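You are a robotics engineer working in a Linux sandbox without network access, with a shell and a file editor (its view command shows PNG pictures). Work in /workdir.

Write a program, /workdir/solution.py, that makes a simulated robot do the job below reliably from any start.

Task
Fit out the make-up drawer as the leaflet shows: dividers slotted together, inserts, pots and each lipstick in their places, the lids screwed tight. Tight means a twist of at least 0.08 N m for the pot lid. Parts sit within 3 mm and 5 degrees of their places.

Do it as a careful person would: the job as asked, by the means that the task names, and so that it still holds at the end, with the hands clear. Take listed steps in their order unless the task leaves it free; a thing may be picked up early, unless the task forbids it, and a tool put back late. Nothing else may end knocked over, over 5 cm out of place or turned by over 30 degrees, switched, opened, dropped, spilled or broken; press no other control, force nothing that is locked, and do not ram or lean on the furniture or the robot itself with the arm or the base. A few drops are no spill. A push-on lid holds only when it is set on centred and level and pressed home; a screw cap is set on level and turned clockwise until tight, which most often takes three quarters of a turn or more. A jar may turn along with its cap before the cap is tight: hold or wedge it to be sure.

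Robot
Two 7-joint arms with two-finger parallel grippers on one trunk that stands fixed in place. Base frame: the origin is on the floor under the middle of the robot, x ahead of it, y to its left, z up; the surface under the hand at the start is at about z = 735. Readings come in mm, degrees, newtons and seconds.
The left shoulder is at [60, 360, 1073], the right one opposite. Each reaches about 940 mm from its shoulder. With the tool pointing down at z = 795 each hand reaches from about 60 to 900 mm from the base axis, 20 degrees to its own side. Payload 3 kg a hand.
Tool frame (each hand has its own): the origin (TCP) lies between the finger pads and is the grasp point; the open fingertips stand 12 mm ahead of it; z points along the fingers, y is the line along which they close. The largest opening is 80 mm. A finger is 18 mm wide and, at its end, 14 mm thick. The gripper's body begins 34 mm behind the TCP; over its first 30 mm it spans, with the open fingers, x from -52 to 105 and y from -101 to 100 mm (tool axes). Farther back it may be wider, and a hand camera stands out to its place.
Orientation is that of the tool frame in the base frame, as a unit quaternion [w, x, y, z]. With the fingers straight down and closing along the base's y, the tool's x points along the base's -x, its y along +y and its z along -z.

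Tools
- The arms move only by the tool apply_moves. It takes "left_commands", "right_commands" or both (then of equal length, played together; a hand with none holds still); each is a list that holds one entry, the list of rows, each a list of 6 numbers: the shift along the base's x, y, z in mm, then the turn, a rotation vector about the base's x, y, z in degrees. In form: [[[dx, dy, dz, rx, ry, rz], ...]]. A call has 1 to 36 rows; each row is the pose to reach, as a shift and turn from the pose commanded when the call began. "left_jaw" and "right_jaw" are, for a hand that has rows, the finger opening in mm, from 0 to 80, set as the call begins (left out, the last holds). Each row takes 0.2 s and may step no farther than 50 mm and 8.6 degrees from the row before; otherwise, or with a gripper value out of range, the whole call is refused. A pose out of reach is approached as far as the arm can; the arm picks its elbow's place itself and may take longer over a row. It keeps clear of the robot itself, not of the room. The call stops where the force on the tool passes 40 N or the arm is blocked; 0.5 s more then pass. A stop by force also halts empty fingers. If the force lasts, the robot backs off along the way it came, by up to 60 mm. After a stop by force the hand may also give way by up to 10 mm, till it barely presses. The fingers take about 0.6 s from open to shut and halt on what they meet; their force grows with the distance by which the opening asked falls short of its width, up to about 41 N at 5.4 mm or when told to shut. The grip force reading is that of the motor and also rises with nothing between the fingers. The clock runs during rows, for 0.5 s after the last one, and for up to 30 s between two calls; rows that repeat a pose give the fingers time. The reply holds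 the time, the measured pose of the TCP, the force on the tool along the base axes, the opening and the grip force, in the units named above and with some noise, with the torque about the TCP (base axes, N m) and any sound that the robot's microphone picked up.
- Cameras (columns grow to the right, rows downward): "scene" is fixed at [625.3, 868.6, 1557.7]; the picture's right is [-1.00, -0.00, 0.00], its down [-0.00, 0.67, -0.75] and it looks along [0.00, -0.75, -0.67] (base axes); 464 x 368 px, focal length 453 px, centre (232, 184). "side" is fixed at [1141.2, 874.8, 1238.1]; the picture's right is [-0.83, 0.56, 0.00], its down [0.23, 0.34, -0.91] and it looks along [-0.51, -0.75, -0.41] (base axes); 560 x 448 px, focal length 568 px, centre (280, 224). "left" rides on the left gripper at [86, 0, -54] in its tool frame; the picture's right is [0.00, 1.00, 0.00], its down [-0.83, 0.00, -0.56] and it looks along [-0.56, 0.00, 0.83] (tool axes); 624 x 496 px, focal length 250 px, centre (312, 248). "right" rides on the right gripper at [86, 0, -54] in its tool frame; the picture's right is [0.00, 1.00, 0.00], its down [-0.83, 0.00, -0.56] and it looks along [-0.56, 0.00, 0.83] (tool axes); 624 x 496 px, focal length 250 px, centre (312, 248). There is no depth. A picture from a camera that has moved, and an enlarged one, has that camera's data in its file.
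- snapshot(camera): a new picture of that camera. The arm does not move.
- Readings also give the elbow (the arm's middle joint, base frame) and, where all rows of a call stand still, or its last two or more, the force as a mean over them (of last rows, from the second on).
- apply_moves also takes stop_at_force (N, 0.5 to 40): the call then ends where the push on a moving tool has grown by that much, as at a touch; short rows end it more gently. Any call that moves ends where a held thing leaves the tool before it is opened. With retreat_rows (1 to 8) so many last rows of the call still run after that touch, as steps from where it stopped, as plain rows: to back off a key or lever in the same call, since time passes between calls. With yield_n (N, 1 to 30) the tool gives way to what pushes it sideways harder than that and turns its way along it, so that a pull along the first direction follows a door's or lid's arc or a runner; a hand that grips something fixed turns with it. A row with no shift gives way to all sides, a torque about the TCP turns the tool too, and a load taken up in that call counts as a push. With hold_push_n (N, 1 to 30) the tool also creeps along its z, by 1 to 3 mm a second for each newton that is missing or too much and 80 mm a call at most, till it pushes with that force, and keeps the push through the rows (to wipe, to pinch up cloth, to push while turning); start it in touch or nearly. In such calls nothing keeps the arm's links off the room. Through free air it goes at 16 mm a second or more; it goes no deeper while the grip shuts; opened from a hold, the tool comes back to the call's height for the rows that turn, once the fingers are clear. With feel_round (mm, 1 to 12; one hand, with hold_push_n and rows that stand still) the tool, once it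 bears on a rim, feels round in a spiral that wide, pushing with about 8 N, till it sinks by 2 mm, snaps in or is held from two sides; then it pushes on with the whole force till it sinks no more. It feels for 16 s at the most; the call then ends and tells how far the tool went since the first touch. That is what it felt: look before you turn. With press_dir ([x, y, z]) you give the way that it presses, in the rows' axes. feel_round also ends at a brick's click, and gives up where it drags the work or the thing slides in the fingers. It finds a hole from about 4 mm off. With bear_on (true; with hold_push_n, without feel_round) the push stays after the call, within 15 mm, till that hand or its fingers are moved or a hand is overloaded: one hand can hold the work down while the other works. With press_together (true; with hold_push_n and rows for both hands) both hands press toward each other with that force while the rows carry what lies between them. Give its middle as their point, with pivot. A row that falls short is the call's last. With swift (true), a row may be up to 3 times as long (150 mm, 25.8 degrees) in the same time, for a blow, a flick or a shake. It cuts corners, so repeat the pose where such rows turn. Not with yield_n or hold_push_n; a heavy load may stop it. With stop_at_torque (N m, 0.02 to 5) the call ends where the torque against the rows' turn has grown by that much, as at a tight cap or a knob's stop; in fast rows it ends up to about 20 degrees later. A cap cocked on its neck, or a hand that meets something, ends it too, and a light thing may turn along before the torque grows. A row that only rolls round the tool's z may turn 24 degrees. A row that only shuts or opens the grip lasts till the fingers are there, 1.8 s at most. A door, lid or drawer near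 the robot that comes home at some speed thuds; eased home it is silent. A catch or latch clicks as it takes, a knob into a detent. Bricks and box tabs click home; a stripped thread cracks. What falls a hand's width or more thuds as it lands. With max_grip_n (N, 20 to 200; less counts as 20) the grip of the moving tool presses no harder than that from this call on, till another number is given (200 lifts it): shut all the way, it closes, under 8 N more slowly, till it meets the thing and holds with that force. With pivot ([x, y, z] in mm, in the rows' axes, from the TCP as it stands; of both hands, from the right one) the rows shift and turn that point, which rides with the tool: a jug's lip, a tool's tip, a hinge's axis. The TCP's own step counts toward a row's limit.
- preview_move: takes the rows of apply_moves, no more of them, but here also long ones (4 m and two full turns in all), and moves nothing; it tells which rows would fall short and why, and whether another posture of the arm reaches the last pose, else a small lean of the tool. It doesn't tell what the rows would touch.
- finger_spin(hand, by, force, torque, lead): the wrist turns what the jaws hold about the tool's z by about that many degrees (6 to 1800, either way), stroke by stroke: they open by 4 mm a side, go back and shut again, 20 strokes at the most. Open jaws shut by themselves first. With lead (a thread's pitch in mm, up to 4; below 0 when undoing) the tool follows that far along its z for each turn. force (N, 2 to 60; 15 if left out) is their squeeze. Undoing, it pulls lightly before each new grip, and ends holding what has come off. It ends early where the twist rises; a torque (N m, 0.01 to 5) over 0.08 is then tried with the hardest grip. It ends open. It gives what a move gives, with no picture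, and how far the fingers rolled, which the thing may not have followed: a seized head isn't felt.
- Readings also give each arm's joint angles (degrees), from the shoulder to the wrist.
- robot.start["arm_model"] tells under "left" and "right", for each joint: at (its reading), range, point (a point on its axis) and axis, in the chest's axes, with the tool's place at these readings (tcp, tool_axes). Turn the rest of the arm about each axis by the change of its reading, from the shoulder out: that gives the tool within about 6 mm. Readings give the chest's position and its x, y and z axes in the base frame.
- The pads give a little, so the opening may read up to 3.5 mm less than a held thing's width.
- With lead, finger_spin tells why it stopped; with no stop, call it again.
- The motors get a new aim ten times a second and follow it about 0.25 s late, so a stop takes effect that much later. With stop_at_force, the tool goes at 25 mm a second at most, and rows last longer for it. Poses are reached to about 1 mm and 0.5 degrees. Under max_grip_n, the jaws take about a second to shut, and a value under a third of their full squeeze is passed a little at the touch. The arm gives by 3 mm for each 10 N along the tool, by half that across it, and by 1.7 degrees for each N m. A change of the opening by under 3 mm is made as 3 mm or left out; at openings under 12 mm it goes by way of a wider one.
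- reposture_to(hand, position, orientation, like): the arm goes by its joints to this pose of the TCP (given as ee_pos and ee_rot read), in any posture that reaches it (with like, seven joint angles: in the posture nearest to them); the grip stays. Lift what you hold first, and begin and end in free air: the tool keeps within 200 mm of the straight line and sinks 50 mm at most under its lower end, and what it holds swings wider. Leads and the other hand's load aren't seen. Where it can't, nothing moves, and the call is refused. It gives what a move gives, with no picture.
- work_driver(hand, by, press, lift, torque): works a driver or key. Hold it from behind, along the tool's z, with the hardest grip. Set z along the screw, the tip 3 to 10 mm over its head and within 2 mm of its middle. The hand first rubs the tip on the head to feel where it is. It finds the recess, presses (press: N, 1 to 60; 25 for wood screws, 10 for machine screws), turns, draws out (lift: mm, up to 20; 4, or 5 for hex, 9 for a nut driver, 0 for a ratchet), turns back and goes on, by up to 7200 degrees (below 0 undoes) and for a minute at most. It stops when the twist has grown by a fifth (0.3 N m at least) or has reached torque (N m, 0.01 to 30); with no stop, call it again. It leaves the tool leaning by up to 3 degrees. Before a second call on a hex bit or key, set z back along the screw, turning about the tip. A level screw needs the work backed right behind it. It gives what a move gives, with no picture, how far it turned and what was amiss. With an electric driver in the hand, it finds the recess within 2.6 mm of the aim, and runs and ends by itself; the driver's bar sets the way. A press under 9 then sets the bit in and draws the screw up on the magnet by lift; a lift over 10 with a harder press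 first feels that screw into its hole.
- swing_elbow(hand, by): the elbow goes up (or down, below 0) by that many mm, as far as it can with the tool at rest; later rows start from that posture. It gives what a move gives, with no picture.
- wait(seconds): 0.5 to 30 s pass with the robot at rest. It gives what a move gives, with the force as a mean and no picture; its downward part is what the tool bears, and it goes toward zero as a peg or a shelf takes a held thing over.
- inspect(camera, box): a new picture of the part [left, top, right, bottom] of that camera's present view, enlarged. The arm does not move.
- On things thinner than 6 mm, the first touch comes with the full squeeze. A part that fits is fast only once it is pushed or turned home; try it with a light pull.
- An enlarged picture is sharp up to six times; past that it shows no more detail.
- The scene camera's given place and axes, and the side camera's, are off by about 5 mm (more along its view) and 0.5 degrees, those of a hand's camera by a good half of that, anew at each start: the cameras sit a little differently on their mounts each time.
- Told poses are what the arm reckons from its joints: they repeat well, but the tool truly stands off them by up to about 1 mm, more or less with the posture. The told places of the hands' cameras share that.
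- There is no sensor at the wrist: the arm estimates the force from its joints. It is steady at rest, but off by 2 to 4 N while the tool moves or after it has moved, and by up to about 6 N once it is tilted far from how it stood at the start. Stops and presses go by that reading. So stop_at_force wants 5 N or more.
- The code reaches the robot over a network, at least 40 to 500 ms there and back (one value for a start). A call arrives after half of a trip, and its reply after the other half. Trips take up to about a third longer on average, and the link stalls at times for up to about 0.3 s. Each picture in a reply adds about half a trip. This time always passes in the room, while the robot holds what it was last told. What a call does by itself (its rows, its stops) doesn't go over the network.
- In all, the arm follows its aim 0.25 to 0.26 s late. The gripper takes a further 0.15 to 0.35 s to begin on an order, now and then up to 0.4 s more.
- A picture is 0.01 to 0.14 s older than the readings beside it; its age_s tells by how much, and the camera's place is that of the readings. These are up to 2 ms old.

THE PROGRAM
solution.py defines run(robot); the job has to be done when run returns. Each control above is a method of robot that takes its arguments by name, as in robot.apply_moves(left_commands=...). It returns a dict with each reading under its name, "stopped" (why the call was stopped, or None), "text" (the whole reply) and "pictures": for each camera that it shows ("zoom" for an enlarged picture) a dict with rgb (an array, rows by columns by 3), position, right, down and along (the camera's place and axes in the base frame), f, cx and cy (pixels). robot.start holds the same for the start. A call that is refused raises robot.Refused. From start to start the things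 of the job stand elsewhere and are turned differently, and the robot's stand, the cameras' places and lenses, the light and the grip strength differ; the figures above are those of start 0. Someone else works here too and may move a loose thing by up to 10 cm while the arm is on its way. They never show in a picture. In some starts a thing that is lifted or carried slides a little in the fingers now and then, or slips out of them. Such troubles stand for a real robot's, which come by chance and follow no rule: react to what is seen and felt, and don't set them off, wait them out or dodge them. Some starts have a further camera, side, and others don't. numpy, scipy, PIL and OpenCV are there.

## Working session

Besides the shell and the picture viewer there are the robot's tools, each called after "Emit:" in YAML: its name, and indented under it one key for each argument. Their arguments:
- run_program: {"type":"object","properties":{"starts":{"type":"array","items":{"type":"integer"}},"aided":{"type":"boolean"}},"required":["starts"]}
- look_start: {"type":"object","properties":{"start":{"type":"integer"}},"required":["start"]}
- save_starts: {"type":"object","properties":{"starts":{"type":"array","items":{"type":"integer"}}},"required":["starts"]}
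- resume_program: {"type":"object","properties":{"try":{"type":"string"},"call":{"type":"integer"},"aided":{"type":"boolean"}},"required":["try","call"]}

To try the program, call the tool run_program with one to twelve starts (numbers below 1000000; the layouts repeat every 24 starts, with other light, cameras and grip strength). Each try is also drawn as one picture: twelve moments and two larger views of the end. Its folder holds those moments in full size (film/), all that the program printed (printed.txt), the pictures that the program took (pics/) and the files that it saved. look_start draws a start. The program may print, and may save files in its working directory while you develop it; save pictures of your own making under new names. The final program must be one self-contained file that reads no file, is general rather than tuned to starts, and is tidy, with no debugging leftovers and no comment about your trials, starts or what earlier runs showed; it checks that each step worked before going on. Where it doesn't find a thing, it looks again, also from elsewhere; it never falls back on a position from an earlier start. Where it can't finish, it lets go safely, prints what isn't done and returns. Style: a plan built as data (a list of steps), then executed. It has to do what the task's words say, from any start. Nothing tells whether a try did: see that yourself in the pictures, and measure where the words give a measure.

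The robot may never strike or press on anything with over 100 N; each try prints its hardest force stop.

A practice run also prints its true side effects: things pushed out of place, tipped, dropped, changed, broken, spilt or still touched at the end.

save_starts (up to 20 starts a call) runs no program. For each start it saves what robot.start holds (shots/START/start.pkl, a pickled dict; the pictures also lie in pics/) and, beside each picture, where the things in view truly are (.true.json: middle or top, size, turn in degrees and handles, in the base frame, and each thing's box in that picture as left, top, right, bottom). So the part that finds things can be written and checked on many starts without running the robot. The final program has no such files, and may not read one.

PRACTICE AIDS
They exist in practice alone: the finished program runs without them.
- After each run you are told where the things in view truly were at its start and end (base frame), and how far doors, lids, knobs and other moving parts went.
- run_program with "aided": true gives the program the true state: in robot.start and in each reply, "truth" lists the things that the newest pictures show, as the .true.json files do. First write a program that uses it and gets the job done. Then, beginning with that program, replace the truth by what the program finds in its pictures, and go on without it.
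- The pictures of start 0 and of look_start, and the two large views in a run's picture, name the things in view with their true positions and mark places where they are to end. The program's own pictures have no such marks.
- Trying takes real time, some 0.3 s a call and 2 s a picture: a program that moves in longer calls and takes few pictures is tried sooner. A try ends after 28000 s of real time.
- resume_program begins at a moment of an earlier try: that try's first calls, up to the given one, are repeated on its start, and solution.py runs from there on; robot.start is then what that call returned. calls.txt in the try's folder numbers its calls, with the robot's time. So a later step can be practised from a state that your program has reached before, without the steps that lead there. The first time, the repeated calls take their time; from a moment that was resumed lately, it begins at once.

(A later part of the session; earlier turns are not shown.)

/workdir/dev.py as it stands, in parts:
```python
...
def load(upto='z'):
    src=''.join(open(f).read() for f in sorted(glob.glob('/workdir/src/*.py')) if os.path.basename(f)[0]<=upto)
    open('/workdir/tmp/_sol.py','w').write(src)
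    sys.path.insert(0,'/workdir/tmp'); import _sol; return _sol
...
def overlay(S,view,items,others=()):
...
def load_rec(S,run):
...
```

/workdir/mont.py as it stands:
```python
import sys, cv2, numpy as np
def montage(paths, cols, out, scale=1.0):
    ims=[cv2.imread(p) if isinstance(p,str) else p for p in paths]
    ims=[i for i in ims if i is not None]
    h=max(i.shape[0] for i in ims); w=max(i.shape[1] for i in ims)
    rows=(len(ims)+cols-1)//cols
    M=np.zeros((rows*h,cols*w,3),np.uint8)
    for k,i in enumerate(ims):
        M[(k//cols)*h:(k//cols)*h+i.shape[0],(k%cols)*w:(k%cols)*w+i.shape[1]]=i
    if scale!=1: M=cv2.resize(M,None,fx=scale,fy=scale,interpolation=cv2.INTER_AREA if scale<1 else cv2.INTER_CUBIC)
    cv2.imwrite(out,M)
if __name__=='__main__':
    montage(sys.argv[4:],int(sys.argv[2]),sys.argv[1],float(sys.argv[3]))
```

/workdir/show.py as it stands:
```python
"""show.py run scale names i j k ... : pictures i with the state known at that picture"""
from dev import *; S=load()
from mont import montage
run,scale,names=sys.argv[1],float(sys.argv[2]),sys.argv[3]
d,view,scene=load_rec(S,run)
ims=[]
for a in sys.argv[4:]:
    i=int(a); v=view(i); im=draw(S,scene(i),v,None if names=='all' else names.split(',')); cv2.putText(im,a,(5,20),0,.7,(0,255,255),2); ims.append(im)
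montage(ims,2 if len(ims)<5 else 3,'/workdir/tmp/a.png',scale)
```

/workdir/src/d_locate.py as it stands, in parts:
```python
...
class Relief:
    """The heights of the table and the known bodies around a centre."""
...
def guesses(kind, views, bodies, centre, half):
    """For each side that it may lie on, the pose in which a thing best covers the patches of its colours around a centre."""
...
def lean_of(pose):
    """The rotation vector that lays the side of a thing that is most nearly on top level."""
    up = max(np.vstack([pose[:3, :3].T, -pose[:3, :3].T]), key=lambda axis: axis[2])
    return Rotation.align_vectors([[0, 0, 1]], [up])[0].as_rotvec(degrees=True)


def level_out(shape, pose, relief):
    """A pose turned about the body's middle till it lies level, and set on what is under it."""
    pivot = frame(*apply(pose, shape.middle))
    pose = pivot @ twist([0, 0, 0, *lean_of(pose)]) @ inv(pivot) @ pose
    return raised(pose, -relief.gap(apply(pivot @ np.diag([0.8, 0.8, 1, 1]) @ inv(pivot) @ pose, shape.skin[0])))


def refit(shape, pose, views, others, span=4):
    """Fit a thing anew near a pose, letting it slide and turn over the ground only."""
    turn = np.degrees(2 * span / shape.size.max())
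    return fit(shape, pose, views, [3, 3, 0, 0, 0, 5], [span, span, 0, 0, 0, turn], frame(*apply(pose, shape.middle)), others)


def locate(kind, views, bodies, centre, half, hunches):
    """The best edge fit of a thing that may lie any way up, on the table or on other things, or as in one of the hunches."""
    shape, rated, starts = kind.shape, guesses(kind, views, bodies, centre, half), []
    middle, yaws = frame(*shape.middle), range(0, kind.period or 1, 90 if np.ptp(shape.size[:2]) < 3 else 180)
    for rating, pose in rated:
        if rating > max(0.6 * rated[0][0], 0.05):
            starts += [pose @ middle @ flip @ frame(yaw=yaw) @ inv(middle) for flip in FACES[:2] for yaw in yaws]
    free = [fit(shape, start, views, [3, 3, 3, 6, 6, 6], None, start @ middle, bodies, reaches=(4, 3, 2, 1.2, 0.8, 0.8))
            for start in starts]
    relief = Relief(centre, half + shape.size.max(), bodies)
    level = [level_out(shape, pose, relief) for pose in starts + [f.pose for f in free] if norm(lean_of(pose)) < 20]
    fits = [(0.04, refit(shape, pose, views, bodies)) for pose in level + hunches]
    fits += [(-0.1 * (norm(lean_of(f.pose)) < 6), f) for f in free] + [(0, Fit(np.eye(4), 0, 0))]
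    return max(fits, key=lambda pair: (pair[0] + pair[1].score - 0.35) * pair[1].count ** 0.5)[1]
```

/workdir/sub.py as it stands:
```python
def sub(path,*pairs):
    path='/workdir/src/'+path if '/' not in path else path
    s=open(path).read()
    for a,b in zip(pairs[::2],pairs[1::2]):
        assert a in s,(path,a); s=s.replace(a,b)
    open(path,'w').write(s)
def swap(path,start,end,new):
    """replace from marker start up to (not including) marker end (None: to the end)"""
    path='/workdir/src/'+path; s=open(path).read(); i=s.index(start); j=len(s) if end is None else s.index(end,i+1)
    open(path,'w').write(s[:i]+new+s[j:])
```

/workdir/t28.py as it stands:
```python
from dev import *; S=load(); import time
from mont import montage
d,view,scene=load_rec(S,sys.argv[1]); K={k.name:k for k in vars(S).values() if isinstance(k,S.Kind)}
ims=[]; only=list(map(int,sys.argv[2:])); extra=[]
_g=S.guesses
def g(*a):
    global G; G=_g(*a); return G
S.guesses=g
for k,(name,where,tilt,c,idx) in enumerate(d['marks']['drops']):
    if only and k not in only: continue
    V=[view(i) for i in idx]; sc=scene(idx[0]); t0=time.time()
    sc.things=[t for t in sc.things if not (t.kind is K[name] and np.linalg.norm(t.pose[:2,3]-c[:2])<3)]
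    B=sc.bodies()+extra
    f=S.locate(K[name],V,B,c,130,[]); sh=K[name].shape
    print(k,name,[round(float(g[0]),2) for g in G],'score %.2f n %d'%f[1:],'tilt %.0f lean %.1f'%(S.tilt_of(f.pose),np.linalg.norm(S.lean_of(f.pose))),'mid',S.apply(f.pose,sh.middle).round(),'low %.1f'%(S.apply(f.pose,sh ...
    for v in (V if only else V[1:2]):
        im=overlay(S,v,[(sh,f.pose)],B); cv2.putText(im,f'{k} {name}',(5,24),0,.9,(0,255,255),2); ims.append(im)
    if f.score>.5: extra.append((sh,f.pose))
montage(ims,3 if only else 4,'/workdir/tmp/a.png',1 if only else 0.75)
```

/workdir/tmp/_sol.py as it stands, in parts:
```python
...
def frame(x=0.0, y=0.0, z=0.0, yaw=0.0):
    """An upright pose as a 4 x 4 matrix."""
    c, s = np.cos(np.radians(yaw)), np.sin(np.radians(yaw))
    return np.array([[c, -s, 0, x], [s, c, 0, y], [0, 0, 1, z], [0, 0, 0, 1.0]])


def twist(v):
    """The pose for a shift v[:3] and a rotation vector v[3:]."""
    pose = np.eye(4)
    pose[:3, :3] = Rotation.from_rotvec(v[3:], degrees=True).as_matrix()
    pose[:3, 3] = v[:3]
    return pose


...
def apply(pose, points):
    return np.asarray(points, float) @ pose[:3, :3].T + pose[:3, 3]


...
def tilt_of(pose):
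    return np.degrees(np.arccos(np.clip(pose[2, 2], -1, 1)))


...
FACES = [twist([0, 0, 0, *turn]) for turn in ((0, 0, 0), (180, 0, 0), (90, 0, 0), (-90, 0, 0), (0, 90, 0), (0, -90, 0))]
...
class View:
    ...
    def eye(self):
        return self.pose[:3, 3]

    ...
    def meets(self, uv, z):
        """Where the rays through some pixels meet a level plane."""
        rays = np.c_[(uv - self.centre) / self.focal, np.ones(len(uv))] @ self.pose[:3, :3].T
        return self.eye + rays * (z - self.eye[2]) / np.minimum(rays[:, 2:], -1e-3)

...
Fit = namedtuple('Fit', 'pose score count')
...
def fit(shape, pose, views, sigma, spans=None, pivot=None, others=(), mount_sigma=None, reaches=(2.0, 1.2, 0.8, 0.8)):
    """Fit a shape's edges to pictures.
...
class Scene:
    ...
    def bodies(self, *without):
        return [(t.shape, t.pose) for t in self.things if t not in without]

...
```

```bash
cd /workdir; cat runs/044_start32/log.txt | grep -v -E "miss|watch|host|load  " | cut -c1-250 | head -150
```

```text
[78/0] == mark s1
[78/0] #### STEP 1 back long divider fit_in 1
[78/0] shift rack [ -0. -24.   0.  -0.  -0.  24.]
[80/0] elbow right [-124.1 -428.  1333.9] [ -93.9 -340.8 1361.2]
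[81/0] way short divider left cost 5.8 at [-13.77   0.    32.11] pitch 14 stretch [663] 18 None None
[83/1] relook short divider [-0.72 -0.09  0.    0.   -0.   -0.  ] 1. 138
[86/3] relook short divider [ 0.26 -0.04  0.    0.   -0.   -0.04] 0.97 148
[87/3] grip short divider [ 0.17  0.16 -0.11 -0.04 -0.02 -0.41]
[93/4] way long divider left cost 5.42 at [-45.46   0.    24.31] pitch 7 stretch [690, 631] 13. 13 0.
[95/5] relook long divider [ 0.06  0.05  0.    0.   -0.   -0.09] 0.86 294
[98/7] relook long divider [-0.05  0.04  0.    0.   -0.   -0.01] 0.87 285
[99/7] grip long divider [ 0.19  0.18 -0.65  0.22  0.31 -0.41]
[102/7] EMULATED SLIP long divider at height 31.44 [ 0.76 -1.91 -0.   -8.9   1.15  2.28]
[103/7] TROUBLE back long divider emulated slip
[105/7] LET GO long divider [881.62 238.92  34.45]
[106/7] #### STEP 1 back long divider fit_in 20
[115/10] sought long divider 0.8 883 tilt 0 lean 0 [ 1.27  0.25 24.07] in drawer [-273.65    5.85   24.07] in rack [-1.18 35.33 24.  ]
[116/10] way long divider left cost 5.35 at [-45.46   0.    24.31] pitch 7 stretch [689, 631] 13. 13 0.
[118/11] relook long divider [-0.12  0.13  0.    0.   -0.    0.11] 0.91 301
[121/13] relook long divider [ 0.    0.09 -0.    0.   -0.    0.07] 0.8 286
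[122/13] grip long divider [ 0.17  0.71  0.09 -0.15 -0.37 -0.16]
[151/28] down 15.65 [-1.23 -0.91 15.65 -0.02 -0.56  0.18] [-0.4 -0.4  0.5]
[151/28] RETRY
[154/30] load SLID [-1.82 -0.47 -0.04  0.1  -0.14  0.36] 0.83 [-1.22 -0.46  1.87  0.08 -7.44  0.31] 0.91 328 3.5
[160/33] down 1.71 [ 0.02 -0.17  1.71 -0.38  0.4   0.06] [ 0.5 -1.3  2.1]
[166/33] pressed -0.28
[169/35] check long divider [-0.41  0.04  0.54 -0.03  0.06  0.01] 0.88 296
[169/35] == mark s2
[169/35] #### STEP 2 front long divider fit_in 72
[170/35] way long divider left cost 7.02 at [-45.46   0.    24.31] pitch 7 stretch [706, 616] 13. 13 8.
[172/36] relook long divider [ 0.03  0.15  0.    0.   -0.   -0.02] 0.84 294
[175/38] relook long divider [-0.03  0.1  -0.    0.   -0.    0.02] 0.89 285
[176/38] grip long divider [-0.13  0.67  0.13 -0.04  0.19  0.09]
[180/38] EMULATED SLIP long divider at height 38.95 [ 1.03  3.32  0.   13.99  2.03 -4.8 ]
[181/38] TROUBLE front long divider emulated slip
[183/38] LET GO long divider [897.67 266.96  44.9 ]
[184/38] #### STEP 2 front long divider fit_in 81
[193/41] sought long divider 0.7 759 tilt 90 lean 0 [14.5  26.68  2.  ] in drawer [-337.8   -15.15    2.08] in rack [ -6.22 101.07   1.76]
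[194/41] way long divider left cost 0. at [119.5  10.8  14. ] pitch 0 stretch [678] 42. None None
[194/41] chain 7.66 [('left', array([0., 1., 0.]), array([120.,  11.,  14.]), 0), ('right', array([0., 0., 1.]), array([-45.,   0.,  23.]), 0)]
[196/42] relook long divider [-0.01 -0.   -0.03  0.    0.04  0.  ] 0.93 264
[199/44] relook long divider [ 0.07  0.    0.24  0.   -0.04  0.  ] 0.91 200
[200/44] grip long divider [-0.26 -0.33  0.7  -0.34  0.46  0.1 ]
[204/46] load SLID [-0.03 -0.06 -0.2  -0.03  0.15  0.07] 0.93 [ 0.08 -0.06 -0.26 -0.02  0.26  0.07] 0.94 160 26.7
[206/46] meeting [440. -60. 885.] [ 0.23 -0.65 -0.73] [-0.35  0.64 -0.68]
[208/46]    stopped: stopped in row 10 (left hand): the held thing left the tool; the commanded pose is now the measured one
[208/46] TROUBLE front long divider something slipped out of the left hand
[210/46] LET GO long divider [690.7   79.02 120.56]
[211/46] #### STEP 2 front long divider fit_in 102
[220/49] sought long divider 0.82 774 tilt 90 lean 0 [52.45 47.2  54.15] in drawer [-107.42   -7.09   54.38] in rack [ -46.14 -125.88   53.94]
[221/49] way long divider left cost 0. at [47.8  6.3 14. ] pitch 0 stretch [627] 42. None None
[221/49] chain 3.55 [('left', array([0., 1., 0.]), array([48.,  6., 14.]), 0), ('right', array([0., 0., 1.]), array([-45.,   0.,  23.]), 0)]
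[223/50] relook long divider [ 0.01  0.   -0.04 -0.    0.05 -0.  ] 0.86 267
[226/52] relook long divider [-0.05  0.    0.17 -0.   -0.05  0.  ] 0.88 234
[227/52] grip long divider [ 0.86 -0.01 -0.65 -0.23 -0.11 -0.13]
[233/54] meeting [440. -60. 870.] [-0.13 -0.68 -0.72] [-0.45  0.69 -0.57]
[236/54] elbow left [ 326.1  398.  1258.1] [ 249.1  273.  1324.9]
[241/57] offered [ 1.18 -0.28  0.1   0.6  -0.04 -0.09] 0.89 270
[243/58] offered [-0.35 -0.1   0.16  0.35  0.16  0.05] 0.91 235
[244/58] grip long divider [ 0.42  1.26 -0.85  0.15 -0.08 -0.  ]
[251/60] load SLID [-0.36  1.13  0.53  0.02 -0.    0.06] 0.91 [-0.38  1.15  0.61  0.02  0.03  0.07] 0.92 308 3.5
[278/75] down 7.82 [-1.32 -0.67 13.82 -0.17  0.04  0.29] [-2.  -0.4 -1.6]
[278/75] RETRY
[281/77] load SLID [ 0.01  0.13 -0.2  -0.01 -0.1   0.16] 0.68 [-1.03  0.2   0.61  0.02 -9.08  0.21] 0.93 252 3.5
[286/80] load SLID [-0.79 -0.04 -0.09  0.02 -0.05 -0.08] 0.74 [-0.22 -0.04  0.34  0.02 -3.17 -0.05] 0.84 116 3.5
[286/80] RETRY
[295/85] down 2.23 [-0.12 -0.23  8.23  0.13 -0.13  0.16] [-3.5 -1.   4.2]
[301/85] pressed -0.34
[304/87] check long divider [0.32 0.08 0.43 0.02 0.1  0.18] 0.86 304
[304/87] == mark s3
[304/87] #### STEP 3 left short divider fit_in 190
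[306/87] way short divider left cost 4.61 at [-12.46   0.    24.31] pitch 7 stretch [692, 610] 13. 13 15.
[308/88] relook short divider [-0.15 -0.17  0.    0.   -0.   -0.16] 0.95 150
[311/90] relook short divider [-0.06 -0.04  0.    0.   -0.   -0.06] 1. 148
[312/90] grip short divider [ 0.31  0.08 -0.9  -0.21  0.16 -0.21]
[315/90] EMULATED SLIP short divider at height 31.94 [ 1.89 -3.69  0.   -5.71  1.28  0.22]
[316/90] TROUBLE left short divider emulated slip
[318/90] LET GO short divider [841.   176.5   84.47]
[319/90] #### STEP 3 left short divider fit_in 200
[328/93] sought short divider 0.7 512 tilt 90 lean 0 [-5.46 -6.17 20.9 ] in drawer [-191.58   20.26   21.18] in rack [ -3.66 -47.33  20.56]
[329/93] way short divider left cost 4.26 at [-12.46   0.    24.31] pitch 7 stretch [705, 610] 13. 13 15.
[331/94] relook short divider [-0.06 -0.14  0.    0.   -0.   -0.18] 0.96 151
[334/96] relook short divider [-0.14 -0.02  0.    0.    0.   -0.06] 0.91 148
[335/96] grip short divider [ 0.1  -0.13 -0.9   0.2   0.06  0.08]
[358/107] down 0.28 [ 0.04  0.47 15.28  0.25  0.11 -0.16] [-0.1  0.8  2. ]
[364/107] pressed 0.
[367/109] check short divider [-0.    0.06  0.28  0.    0.02 -0.04] 0.98 124
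[367/109] == mark s4
[367/109] #### STEP 4 middle short divider fit_in 241
[368/109] way short divider left cost 4.53 at [-12.89   0.    31.31] pitch 7 stretch [678, 587] 18 13 15.
[370/110] relook short divider [ 0.8   0.01  0.   -0.   -0.    0.07] 0.98 150
[373/112] relook short divider [ 0.01  0.04  0.    0.   -0.   -0.03] 0.98 147
[374/112] grip short divider [ 0.81 -0.19 -0.95 -0.08  0.13 -0.06]
[378/112] EMULATED SLIP short divider at height 83.61 [ -2.4   -1.39  -0.   -15.03   1.36   1.77]
[379/112] TROUBLE middle short divider emulated slip
[381/112] LET GO short divider [830.87 153.23  84.97]
[382/112] #### STEP 4 middle short divider fit_in 249
[391/115] sought short divider 0.67 360 tilt 74 lean 17 [ -8.71 -21.62  15.04] in drawer [-152.91   36.17   15.06] in rack [  6.98 -89.08  14.51]
[392/115] way short divider left cost 0. at [-1.29 11.81 14.  ] pitch 7 stretch [695] 33. None None
[392/115] chain 12.99 [('left', array([0., 1., 0.]), array([-1., 12., 14.]), 7), ('right', array([-1.,  0.,  0.]), array([-96.,   0.,  14.]), 0), ('left', array([0., 0., 1.]), array([12., -0., 23.]), 0)]
[394/116] relook short divider [-4.1   0.   -0.27  0.    1.69 -0.  ] 0.64 160
[397/118] relook short divider [ 2.78  0.   -0.01  0.    0.16  0.  ] 0.62 169
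[398/118] grip short divider [-0.18  1.18 -3.8   0.22  0.11  0.07]
[400/118] TROUBLE middle short divider the fingers did not get hold of the short divider
[401/118] #### STEP 4 middle short divider fit_in 271
[402/118] way short divider left cost 0. at [-2.55 12.61 14.  ] pitch 14 stretch [674] 33. None None
[402/118] chain 14.9 [('left', array([0., 1., 0.]), array([-3., 13., 14.]), 14), ('right', array([1., 0., 0.]), array([96.,  0., 14.]), 0), ('left', array([0., 0., 1.]), array([12., -0., 23.]), 0)]
[404/119] relook short divider [-1.41  0.   -0.02  0.    0.06  0.  ] 0.7 148
[407/121] relook short divider [ 5.46  0.    0.66 -0.   -0.62  0.  ] 0.5 145
[408/121] grip short divider [-1.11  1.83 -3.42  0.31  0.35  0.12]
[410/121]   short left [ 0.08  0.04 -0.18] [-1.08  0.09 -5.32]
[411/121] TROUBLE middle short divider the fingers did not get hold of the short divider
[412/121] #### STEP 4 middle short divider fit_in 280
[413/121] way short divider left cost 0. at [-2.55 12.61 14.  ] pitch 14 stretch [677] 33. None None
[413/121] chain 17.11 [('left', array([0., 1., 0.]), array([-3., 13., 14.]), 14), ('right', array([1., 0., 0.]), array([96.,  0., 14.]), 0), ('left', array([0., 0., 1.]), array([12., -0., 23.]), 0)]
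[415/122] relook short divider [-2.33  0.   -0.69  0.    0.87  0.  ] 0.68 148
[418/124] relook short divider [-2.89  0.    0.19  0.    0.14  0.  ] 0.59 142
[419/124] grip short divider [-2.3   0.7  -4.56  0.05  0.34 -0.05]
[421/124] TROUBLE middle short divider the fingers did not get hold of the short divider
[422/124] == mark s5
[422/124] #### STEP 5 right short divider fit_in 290
[423/124] way short divider left cost 0. at [-2.55 12.61 14.  ] pitch 14 stretch [673] 33. None None
[423/124] chain 18.89 [('left', array([0., 1., 0.]), array([-3., 13., 14.]), 14), ('right', array([1., 0., 0.]), array([96.,  0., 14.]), 0), ('left', array([0., 0., 1.]), array([12., -0., 23.]), 0)]
[425/125] relook short divider [ 2.5   0.   -0.43  0.   -0.09  0.  ] 0.7 151
[428/127] relook short divider [-1.04  0.    0.23  0.    0.07  0.  ] 0.56 144
[429/127] grip short divider [-1.45  0.08 -4.57  0.31  0.01 -0.07]
[431/127] TROUBLE right short divider the fingers did not get hold of the short divider
[432/127] #### STEP 5 right short divider fit_in 299
[433/127] way short divider left cost 0. at [-2.55 12.61 14.  ] pitch 14 stretch [674] 33. None None
[433/127] chain 20.95 [('left', array([0., 1., 0.]), array([-3., 13., 14.]), 14), ('right', array([1., 0., 0.]), array([96.,  0., 14.]), 0), ('left', array([0., 0., 1.]), array([12., -0., 23.]), 0)]
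[435/128] relook short divider [-3.64  0.   -0.16  0.   -0.    0.  ] 0.65 147
[438/130] relook short divider [-1.74  0.    0.12  0.    0.08  0.  ] 0.58 144
[439/130] grip short divider [-0.95  1.07 -4.28 -0.02  0.    0.16]
[441/130] TROUBLE right short divider the fingers did not get hold of the short divider
[442/130] #### STEP 5 right short divider fit_in 308
[443/130] way short divider left cost 0. at [-65.62   6.3   14.  ] pitch 0 stretch [651] 31. None None
[443/130] chain 15.37 [('left', array([0., 1., 0.]), array([-66.,   6.,  14.]), 0), ('right', array([0., 0., 1.]), array([-12.,   0.,  23.]), 0)]
[445/131] relook short divider [ 4.14  0.   -0.23 -0.   -0.17 -0.  ] 0.48 231
[445/131] TROUBLE right short divider not where it was: short divider
[446/131] #### STEP 5 right short divider fit_in 314
[455/134] sought short divider 0.69 458 tilt 60 lean 30 [ 6.16 -5.52 18.75] in drawer [-191.58   19.97   18.83] in rack [ -3.73 -48.65  18.27]
[455/134] TROUBLE right short divider the fingers cannot get at the short divider
[455/134] == mark end
```

View /workdir/runs/044_start32/film.png

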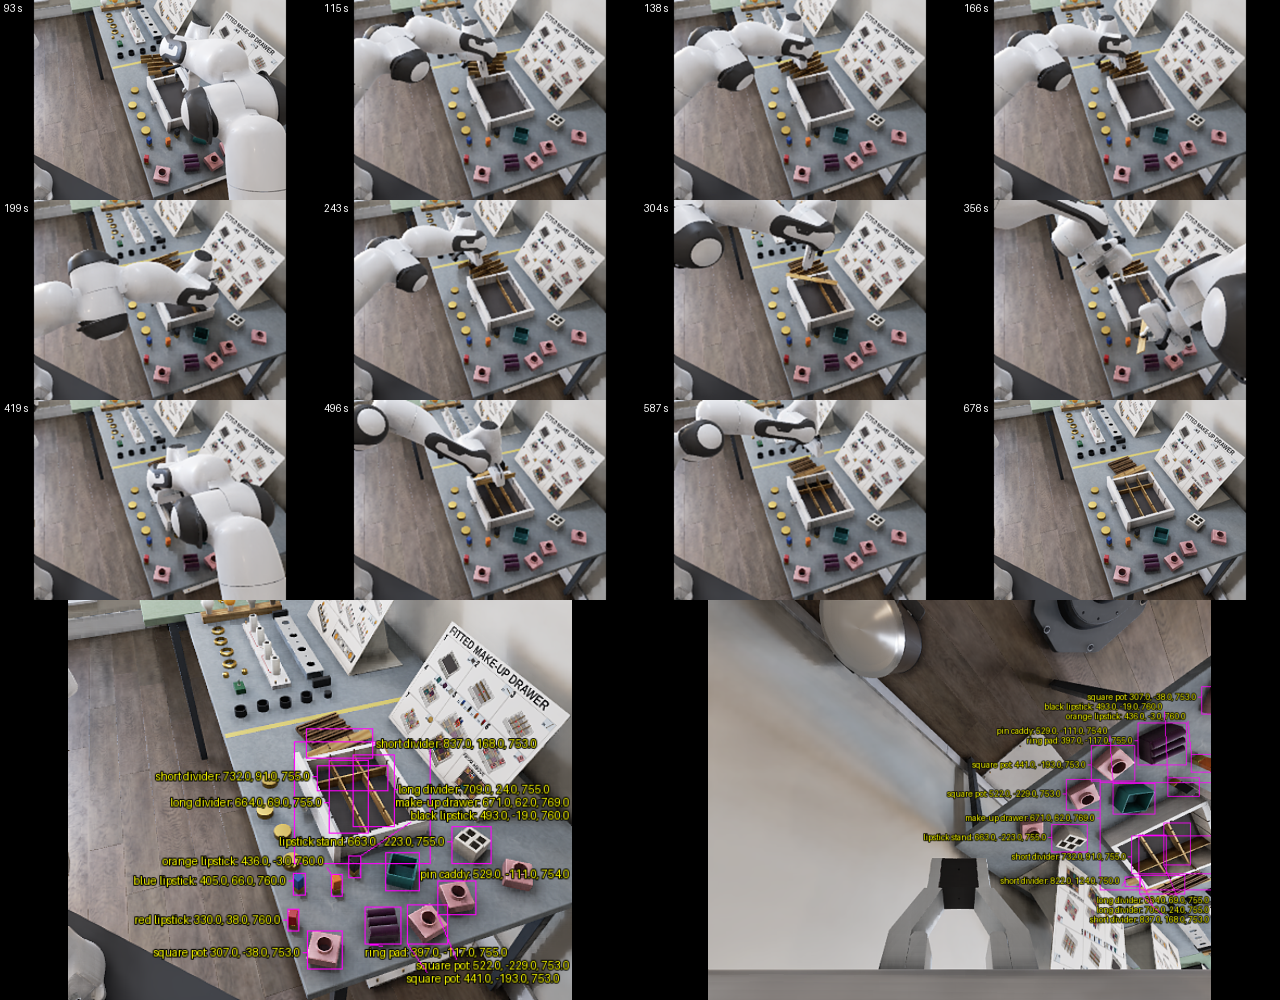

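```bash
cd /workdir && python3 show.py 044_start32 1 short 115 116 117 130 131 133
```

```text
(no output)
```

View /workdir/tmp/a.png

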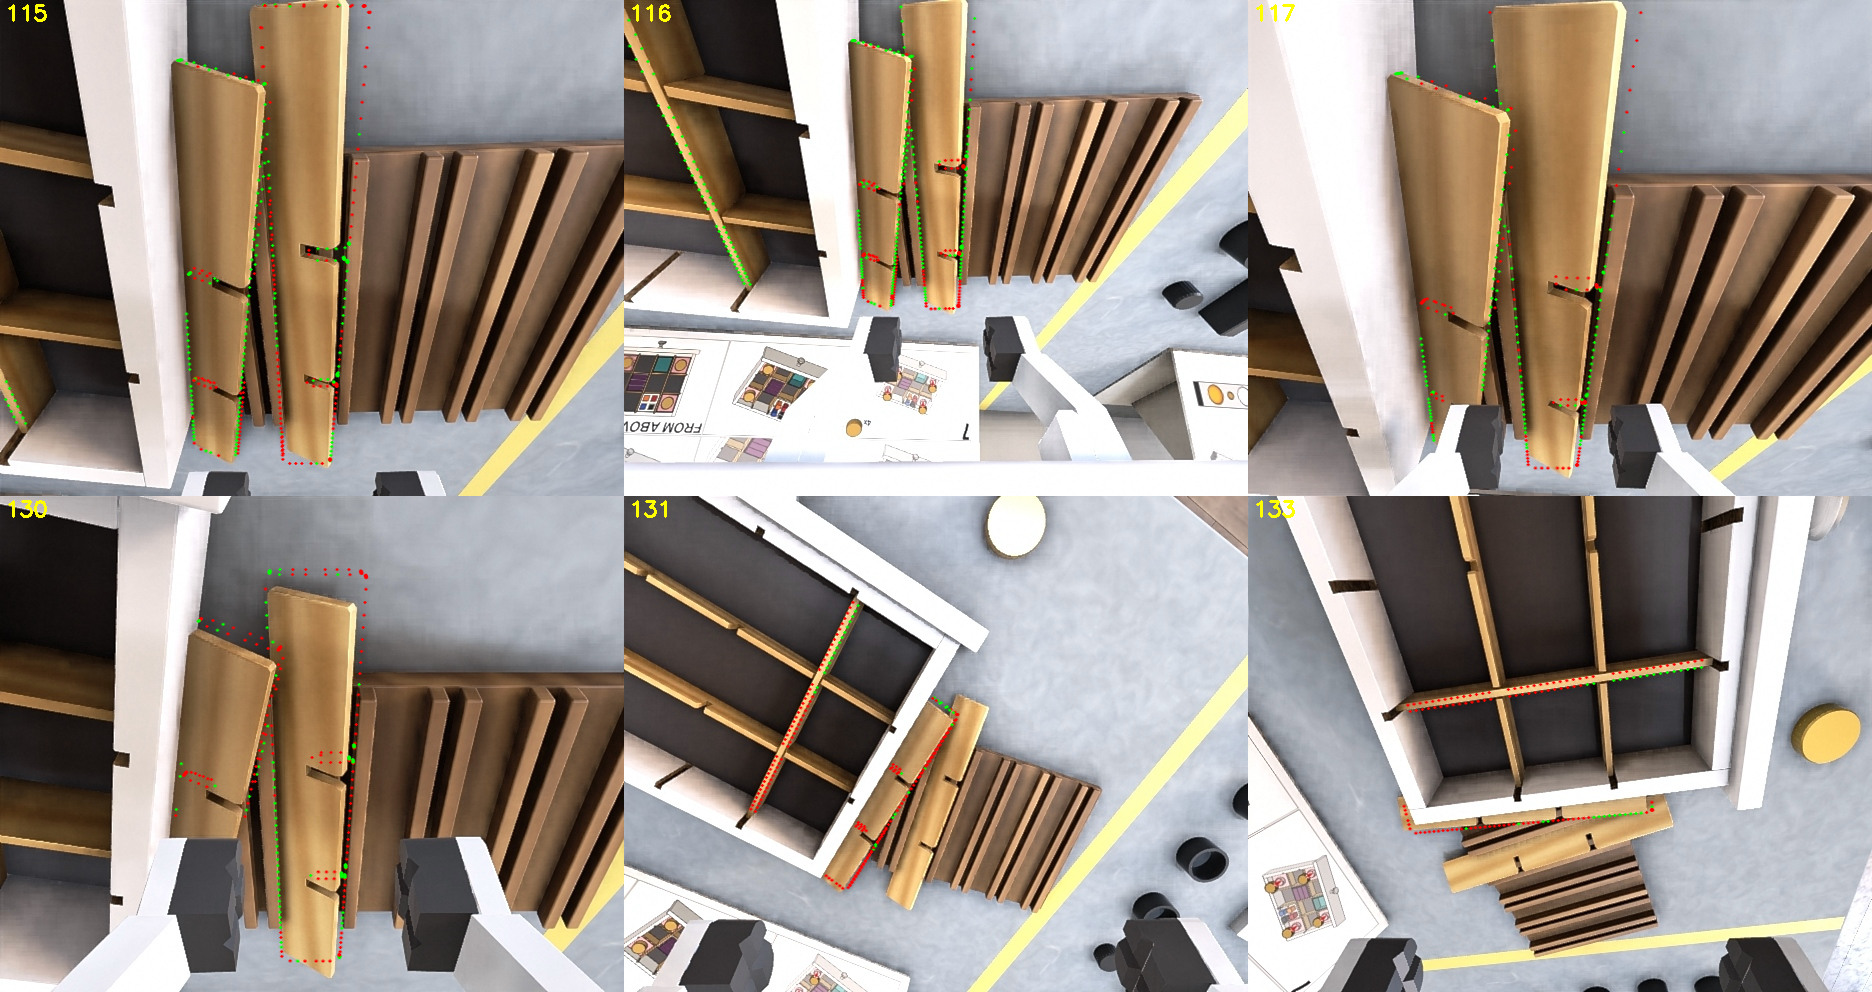

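```bash
cd /workdir && cat > t32.py <<'EOF'
"""locate on logged seeks: t32.py run:firstpic:kind ..."""
from dev import *; S=load(); import time
from mont import montage
ims=[]
for a in sys.argv[1:]:
    run,i,name=a.split(':'); i=int(i)
    d,view,scene=load_rec(S,run); K=[k for k in vars(S).values() if isinstance(k,S.Kind) and name in k.name][0]
    V=[view(j) for j in range(i,i+3)]; sc=scene(i); B=sc.bodies(); t0=time.time()
    c=np.mean([v.meets(np.array([np.array(v.rgb.shape[1::-1])/2]),735)[0] for v in V],0)
    f=S.locate(K,V,B,c,130,[]); sh=K.shape
    print(a,'score %.2f n %d'%f[1:],'tilt %.0f lean %.1f'%(S.tilt_of(f.pose),np.linalg.norm(S.lean_of(f.pose))),'mid',S.apply(f.pose,sh.middle).round(),'low %.1f'%(S.apply(f.pose,sh.corners)[:,2].min()-735),round(time.time()-t0,1))
    for v in V: ims.append(overlay(S,v,[(sh,f.pose)],B))
montage(ims,3,'/workdir/tmp/a.png',1 if len(ims)<7 else .7)
EOF
python3 - <<'EOF'
from sub import *
swap('d_locate.py','def locate(',None,'''def merit_of(found):
    return (found.score - 0.35) * found.count ** 0.5


def polish(shape, found, views, others):
    """Better a free fit by trying it rolled about each of its long axes and slid about."""
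    middle = frame(*shape.middle)
    axes = [axis for axis, size in zip(np.eye(3), shape.size) if size > 0.6 * shape.size.max()]
    rolls = [np.zeros(3)] + [roll * axis for axis in axes for roll in ((-24, -12, 12, 24) if len(axes) < 2 else (-8, 8))]
    for _ in range(3):
        starts = [found.pose @ middle @ twist([0, 0, 0, *roll]) @ inv(middle) for roll in rolls]
        before, found = found, max([found] + [fit(shape, start, views, [3, 3, 3, 6, 6, 6], [3, 3, 3, 0, 0, 0] + 5 * np.r_[
            shape.size > 99, 0, 0, 0], start @ middle, others) for start in starts], key=merit_of)
        if merit_of(found) < merit_of(before) + 0.5:
            break
    return found


def locate(kind, views, bodies, centre, half, hunches):
    """The best edge fit of a thing that may lie any way up, on the table or on other things, or as in one of the hunches."""
    shape, rated, starts = kind.shape, guesses(kind, views, bodies, centre, half), []
    middle, yaws = frame(*shape.middle), range(0, kind.period or 1, 90 if np.ptp(shape.size[:2]) < 3 else 180)
    for rating, pose in rated:
        if rating > max(0.6 * rated[0][0], 0.05):
            starts += [pose @ middle @ flip @ frame(yaw=yaw) @ inv(middle) for flip in FACES[:2] for yaw in yaws]
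    free = [fit(shape, start, views, [3, 3, 3, 6, 6, 6], None, start @ middle, bodies, reaches=(4, 3, 2, 1.2, 0.8, 0.8))
            for start in starts]
    free += [polish(shape, found, views, bodies) for found in sorted(free, key=merit_of)[-3:]]
    relief = Relief(centre, half + shape.size.max(), bodies)
    level = [level_out(shape, pose, relief) for pose in starts + [f.pose for f in free] if norm(lean_of(pose)) < 20]
    fits = [(0.04, refit(shape, pose, views, bodies)) for pose in level + hunches]
    fits += [(-0.1 * (norm(lean_of(f.pose)) < 6), f) for f in free] + [(0, Fit(np.eye(4), 0, 0))]
    return max(fits, key=lambda pair: merit_of(pair[1]) + pair[0] * pair[1].count ** 0.5)[1]
''')
EOF
python3 t32.py 044_start32:90:short 044_start32:112:short 044_start32:131:short
```

```text
044_start32:90:short score 0.71 n 507 tilt 90 lean 0.0 mid [835. 169. 756.] low 18.9 5.1
044_start32:112:short score 0.67 n 383 tilt 65 lean 25.5 mid [820. 128. 752.] low 0.1 5.5
044_start32:131:short score 0.73 n 531 tilt 58 lean 31.6 mid [837. 167. 754.] low 9.2 5.3
```

View /workdir/tmp/a.png

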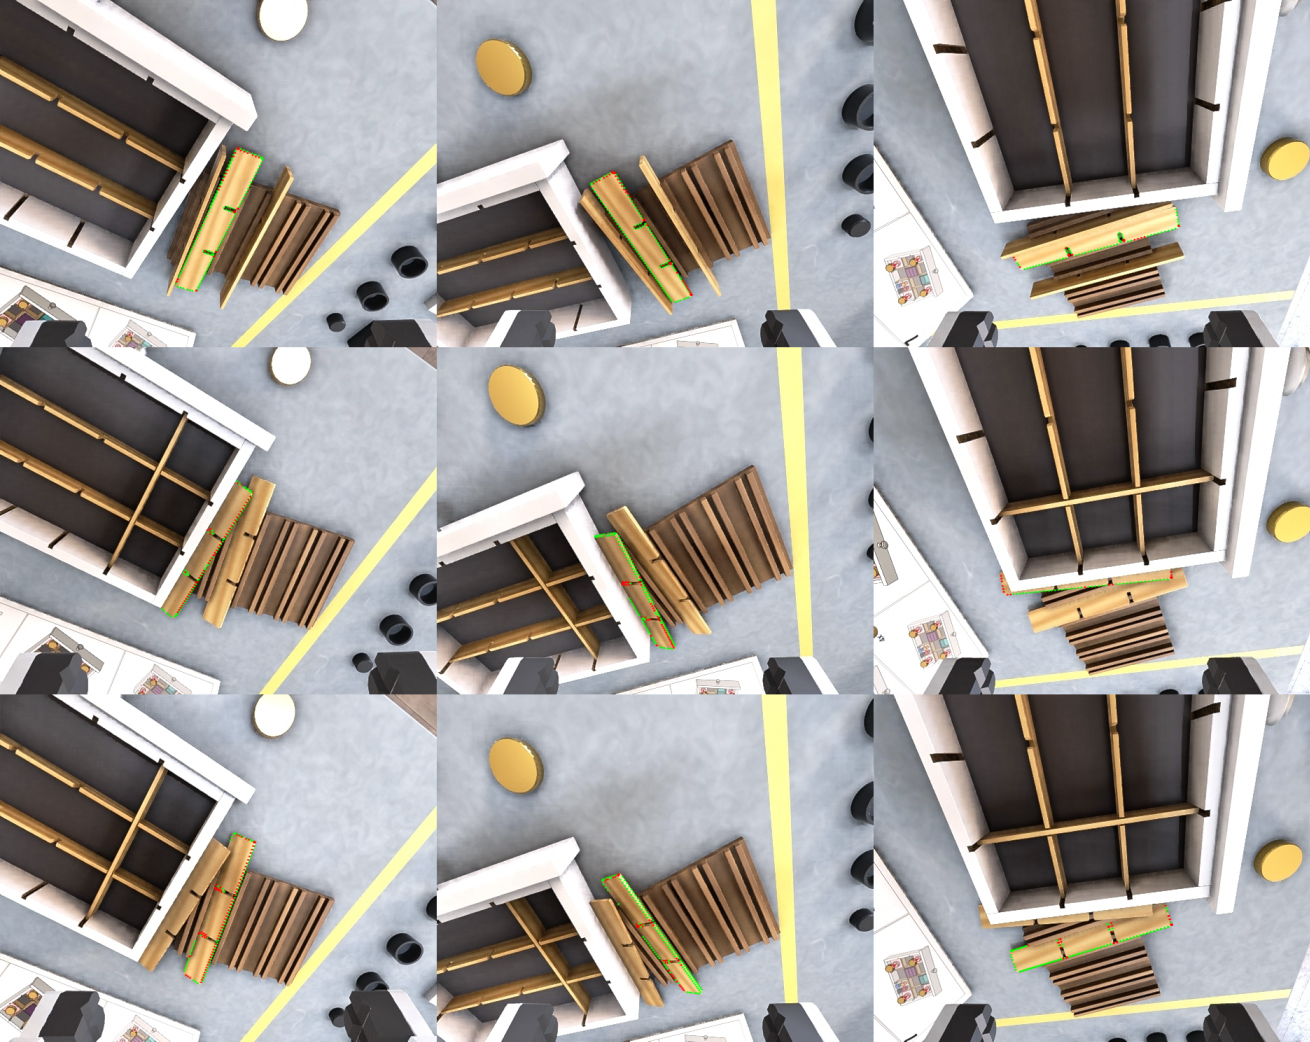

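```bash
cd /workdir && python3 - <<'EOF'
from sub import *
swap('d_locate.py','def polish(','def locate(','''def polish(shape, found, views, others):
    """Better a free fit by trying it flipped, rolled about its long axes and slid about."""
    middle, spans = frame(*shape.middle), np.r_[3 + 5 * (shape.size > 99), 0, 0, 0]
    axes = np.eye(3)[shape.size > 0.6 * shape.size.max()]
    turns = [np.zeros(3), *180 * np.eye(3)] + [roll * axis for axis in axes for roll in ((-24, -12, 12, 24), (-8, 8))[len(axes) > 1]]
    for _ in range(4):
        before = found
        for turn in turns:
            start = before.pose @ middle @ twist([0, 0, 0, *turn])
            found = max(found, fit(shape, start @ inv(middle), views, [3, 3, 3, 6, 6, 6], spans, start, others), key=merit_of)
        if merit_of(found) < merit_of(before) + 0.5:
            break
    return found


''')
EOF
python3 t32.py 044_start32:112:short 044_start32:131:short;  python3 t28.py 039_start32 0 2 7 12; python3 t32.py 044_start32:112:short 044_start32:131:short >/dev/null
```

```text
044_start32:112:short score 0.67 n 383 tilt 65 lean 25.5 mid [820. 128. 752.] low 0.1 5.5
044_start32:131:short score 0.73 n 531 tilt 58 lean 31.6 mid [837. 167. 754.] low 9.2 5.9
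0 short divider [0.37, 0.37, 0.36, 0.36, 0.14, 0.14] score 0.86 n 270 tilt 140 lean 40.4 mid [844. 233. 758.] low 10.2 5.2
2 short divider [0.49, 0.48, 0.37, 0.16, 0.0, 0.0] score 0.56 n 722 tilt 71 lean 19.3 mid [858. 210. 775.] low 33.7 4.8
7 pot [1.59, 1.59, 1.59, 1.49, 1.33, 1.33] score 0.91 n 588 tilt 141 lean 39.2 mid [664.  17. 764.] low 5.2 3.8
12 ring pad [1.7, 1.66, 1.61, 1.6, 1.57, 1.52] score 0.67 n 595 tilt 156 lean 24.4 mid [683. -34. 769.] low 3.4 4.5
```

View /workdir/tmp/a.png

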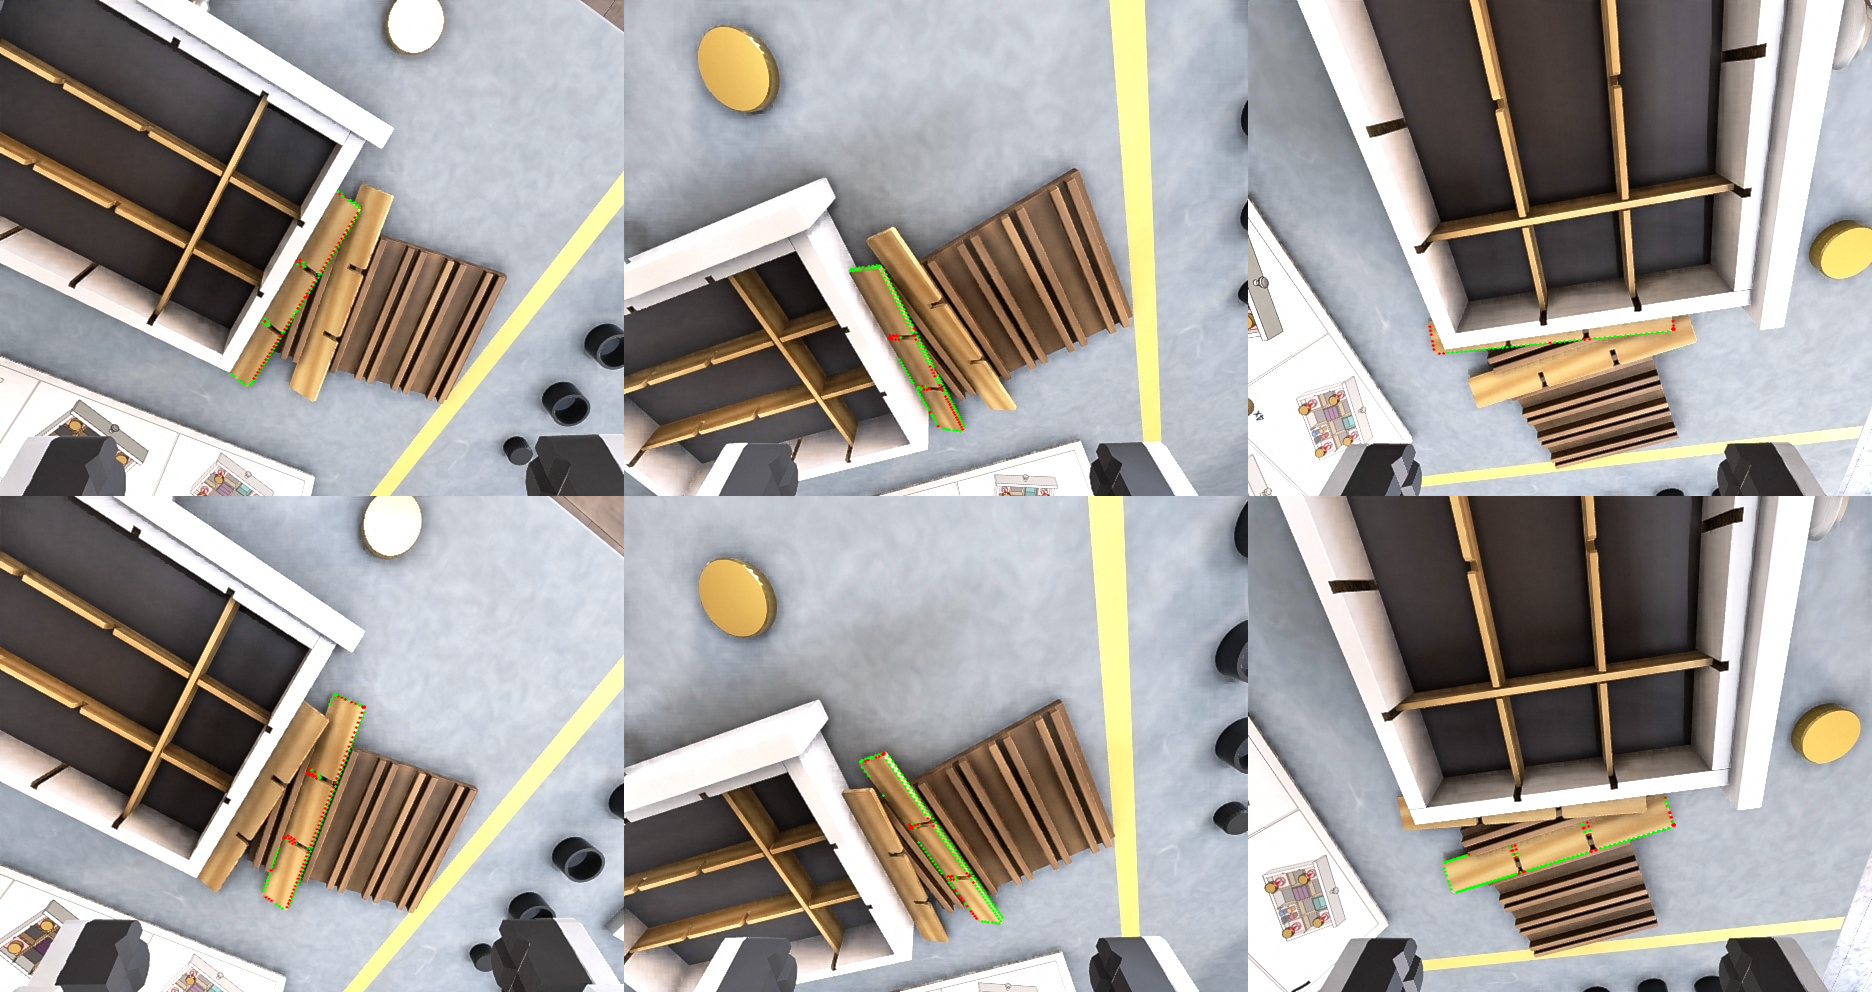

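```bash
cd /workdir && cat > t33.py <<'EOF'
from dev import *; S=load(); import copy
for a in sys.argv[1:]:
    run,i,name=a.split(':'); i=int(i)
    d,view,scene=load_rec(S,run); K=[k for k in vars(S).values() if isinstance(k,S.Kind) and name in k.name][0]
    V=[view(j) for j in range(i,i+3)]; sc=scene(i); B=sc.bodies()
    c=np.mean([v.meets(np.array([np.array(v.rgb.shape[1::-1])/2]),735)[0] for v in V],0)
    sh=copy.copy(K.shape); keep=abs(sh.tangents[:,1])<.5; sh.points,sh.tangents,sh.bulges=sh.points[keep],sh.tangents[keep],sh.bulges[keep]
    f=S.locate(K._replace(shape=sh),V,B,c,130,[]); m=S.frame(*sh.middle); out=[]
    for s in (sh,K.shape):
      for t in ([0,0,0],[180,0,0]):
        st=f.pose@m@S.twist([0,0,0,*t]); g=S.fit(s,st@np.linalg.inv(m),V,[3,3,3,6,6,6],None,st,B); out.append('%.2f/%d'%g[1:])
    print(a,'tilt %.0f'%S.tilt_of(f.pose),f.score,out)
EOF
python3 t33.py 044_start32:90:short 044_start32:112:short 044_start32:131:short 044_start32:38:long 044_start32:46:long;  python3 - <<'EOF'
import pickle
d=pickle.load(open('/workdir/runs/039_start32/rec.pkl','rb')); print([(x[0],x[4]) for x in d['marks']['drops'][:3]])
EOF
```

```text
044_start32:90:short tilt 90 0.8700564971751412 ['0.85/353', '0.72/370', '0.68/506', '0.65/484']
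044_start32:112:short tilt 115 0.7225609756097561 ['0.72/328', '0.69/337', '0.62/535', '0.67/383']
044_start32:131:short tilt 122 0.8012958963282938 ['0.78/388', '0.73/403', '0.62/626', '0.67/485']
044_start32:38:long tilt 90 0.7548845470692718 ['0.77/567', '0.70/578', '0.73/758', '0.64/774']
044_start32:46:long tilt 90 0.8160741885625966 ['0.81/647', '0.74/631', '0.82/774', '0.61/937']
[('short divider', [3, 4, 5]), ('short divider', [9, 10, 11]), ('short divider', [15, 16, 17])]
```

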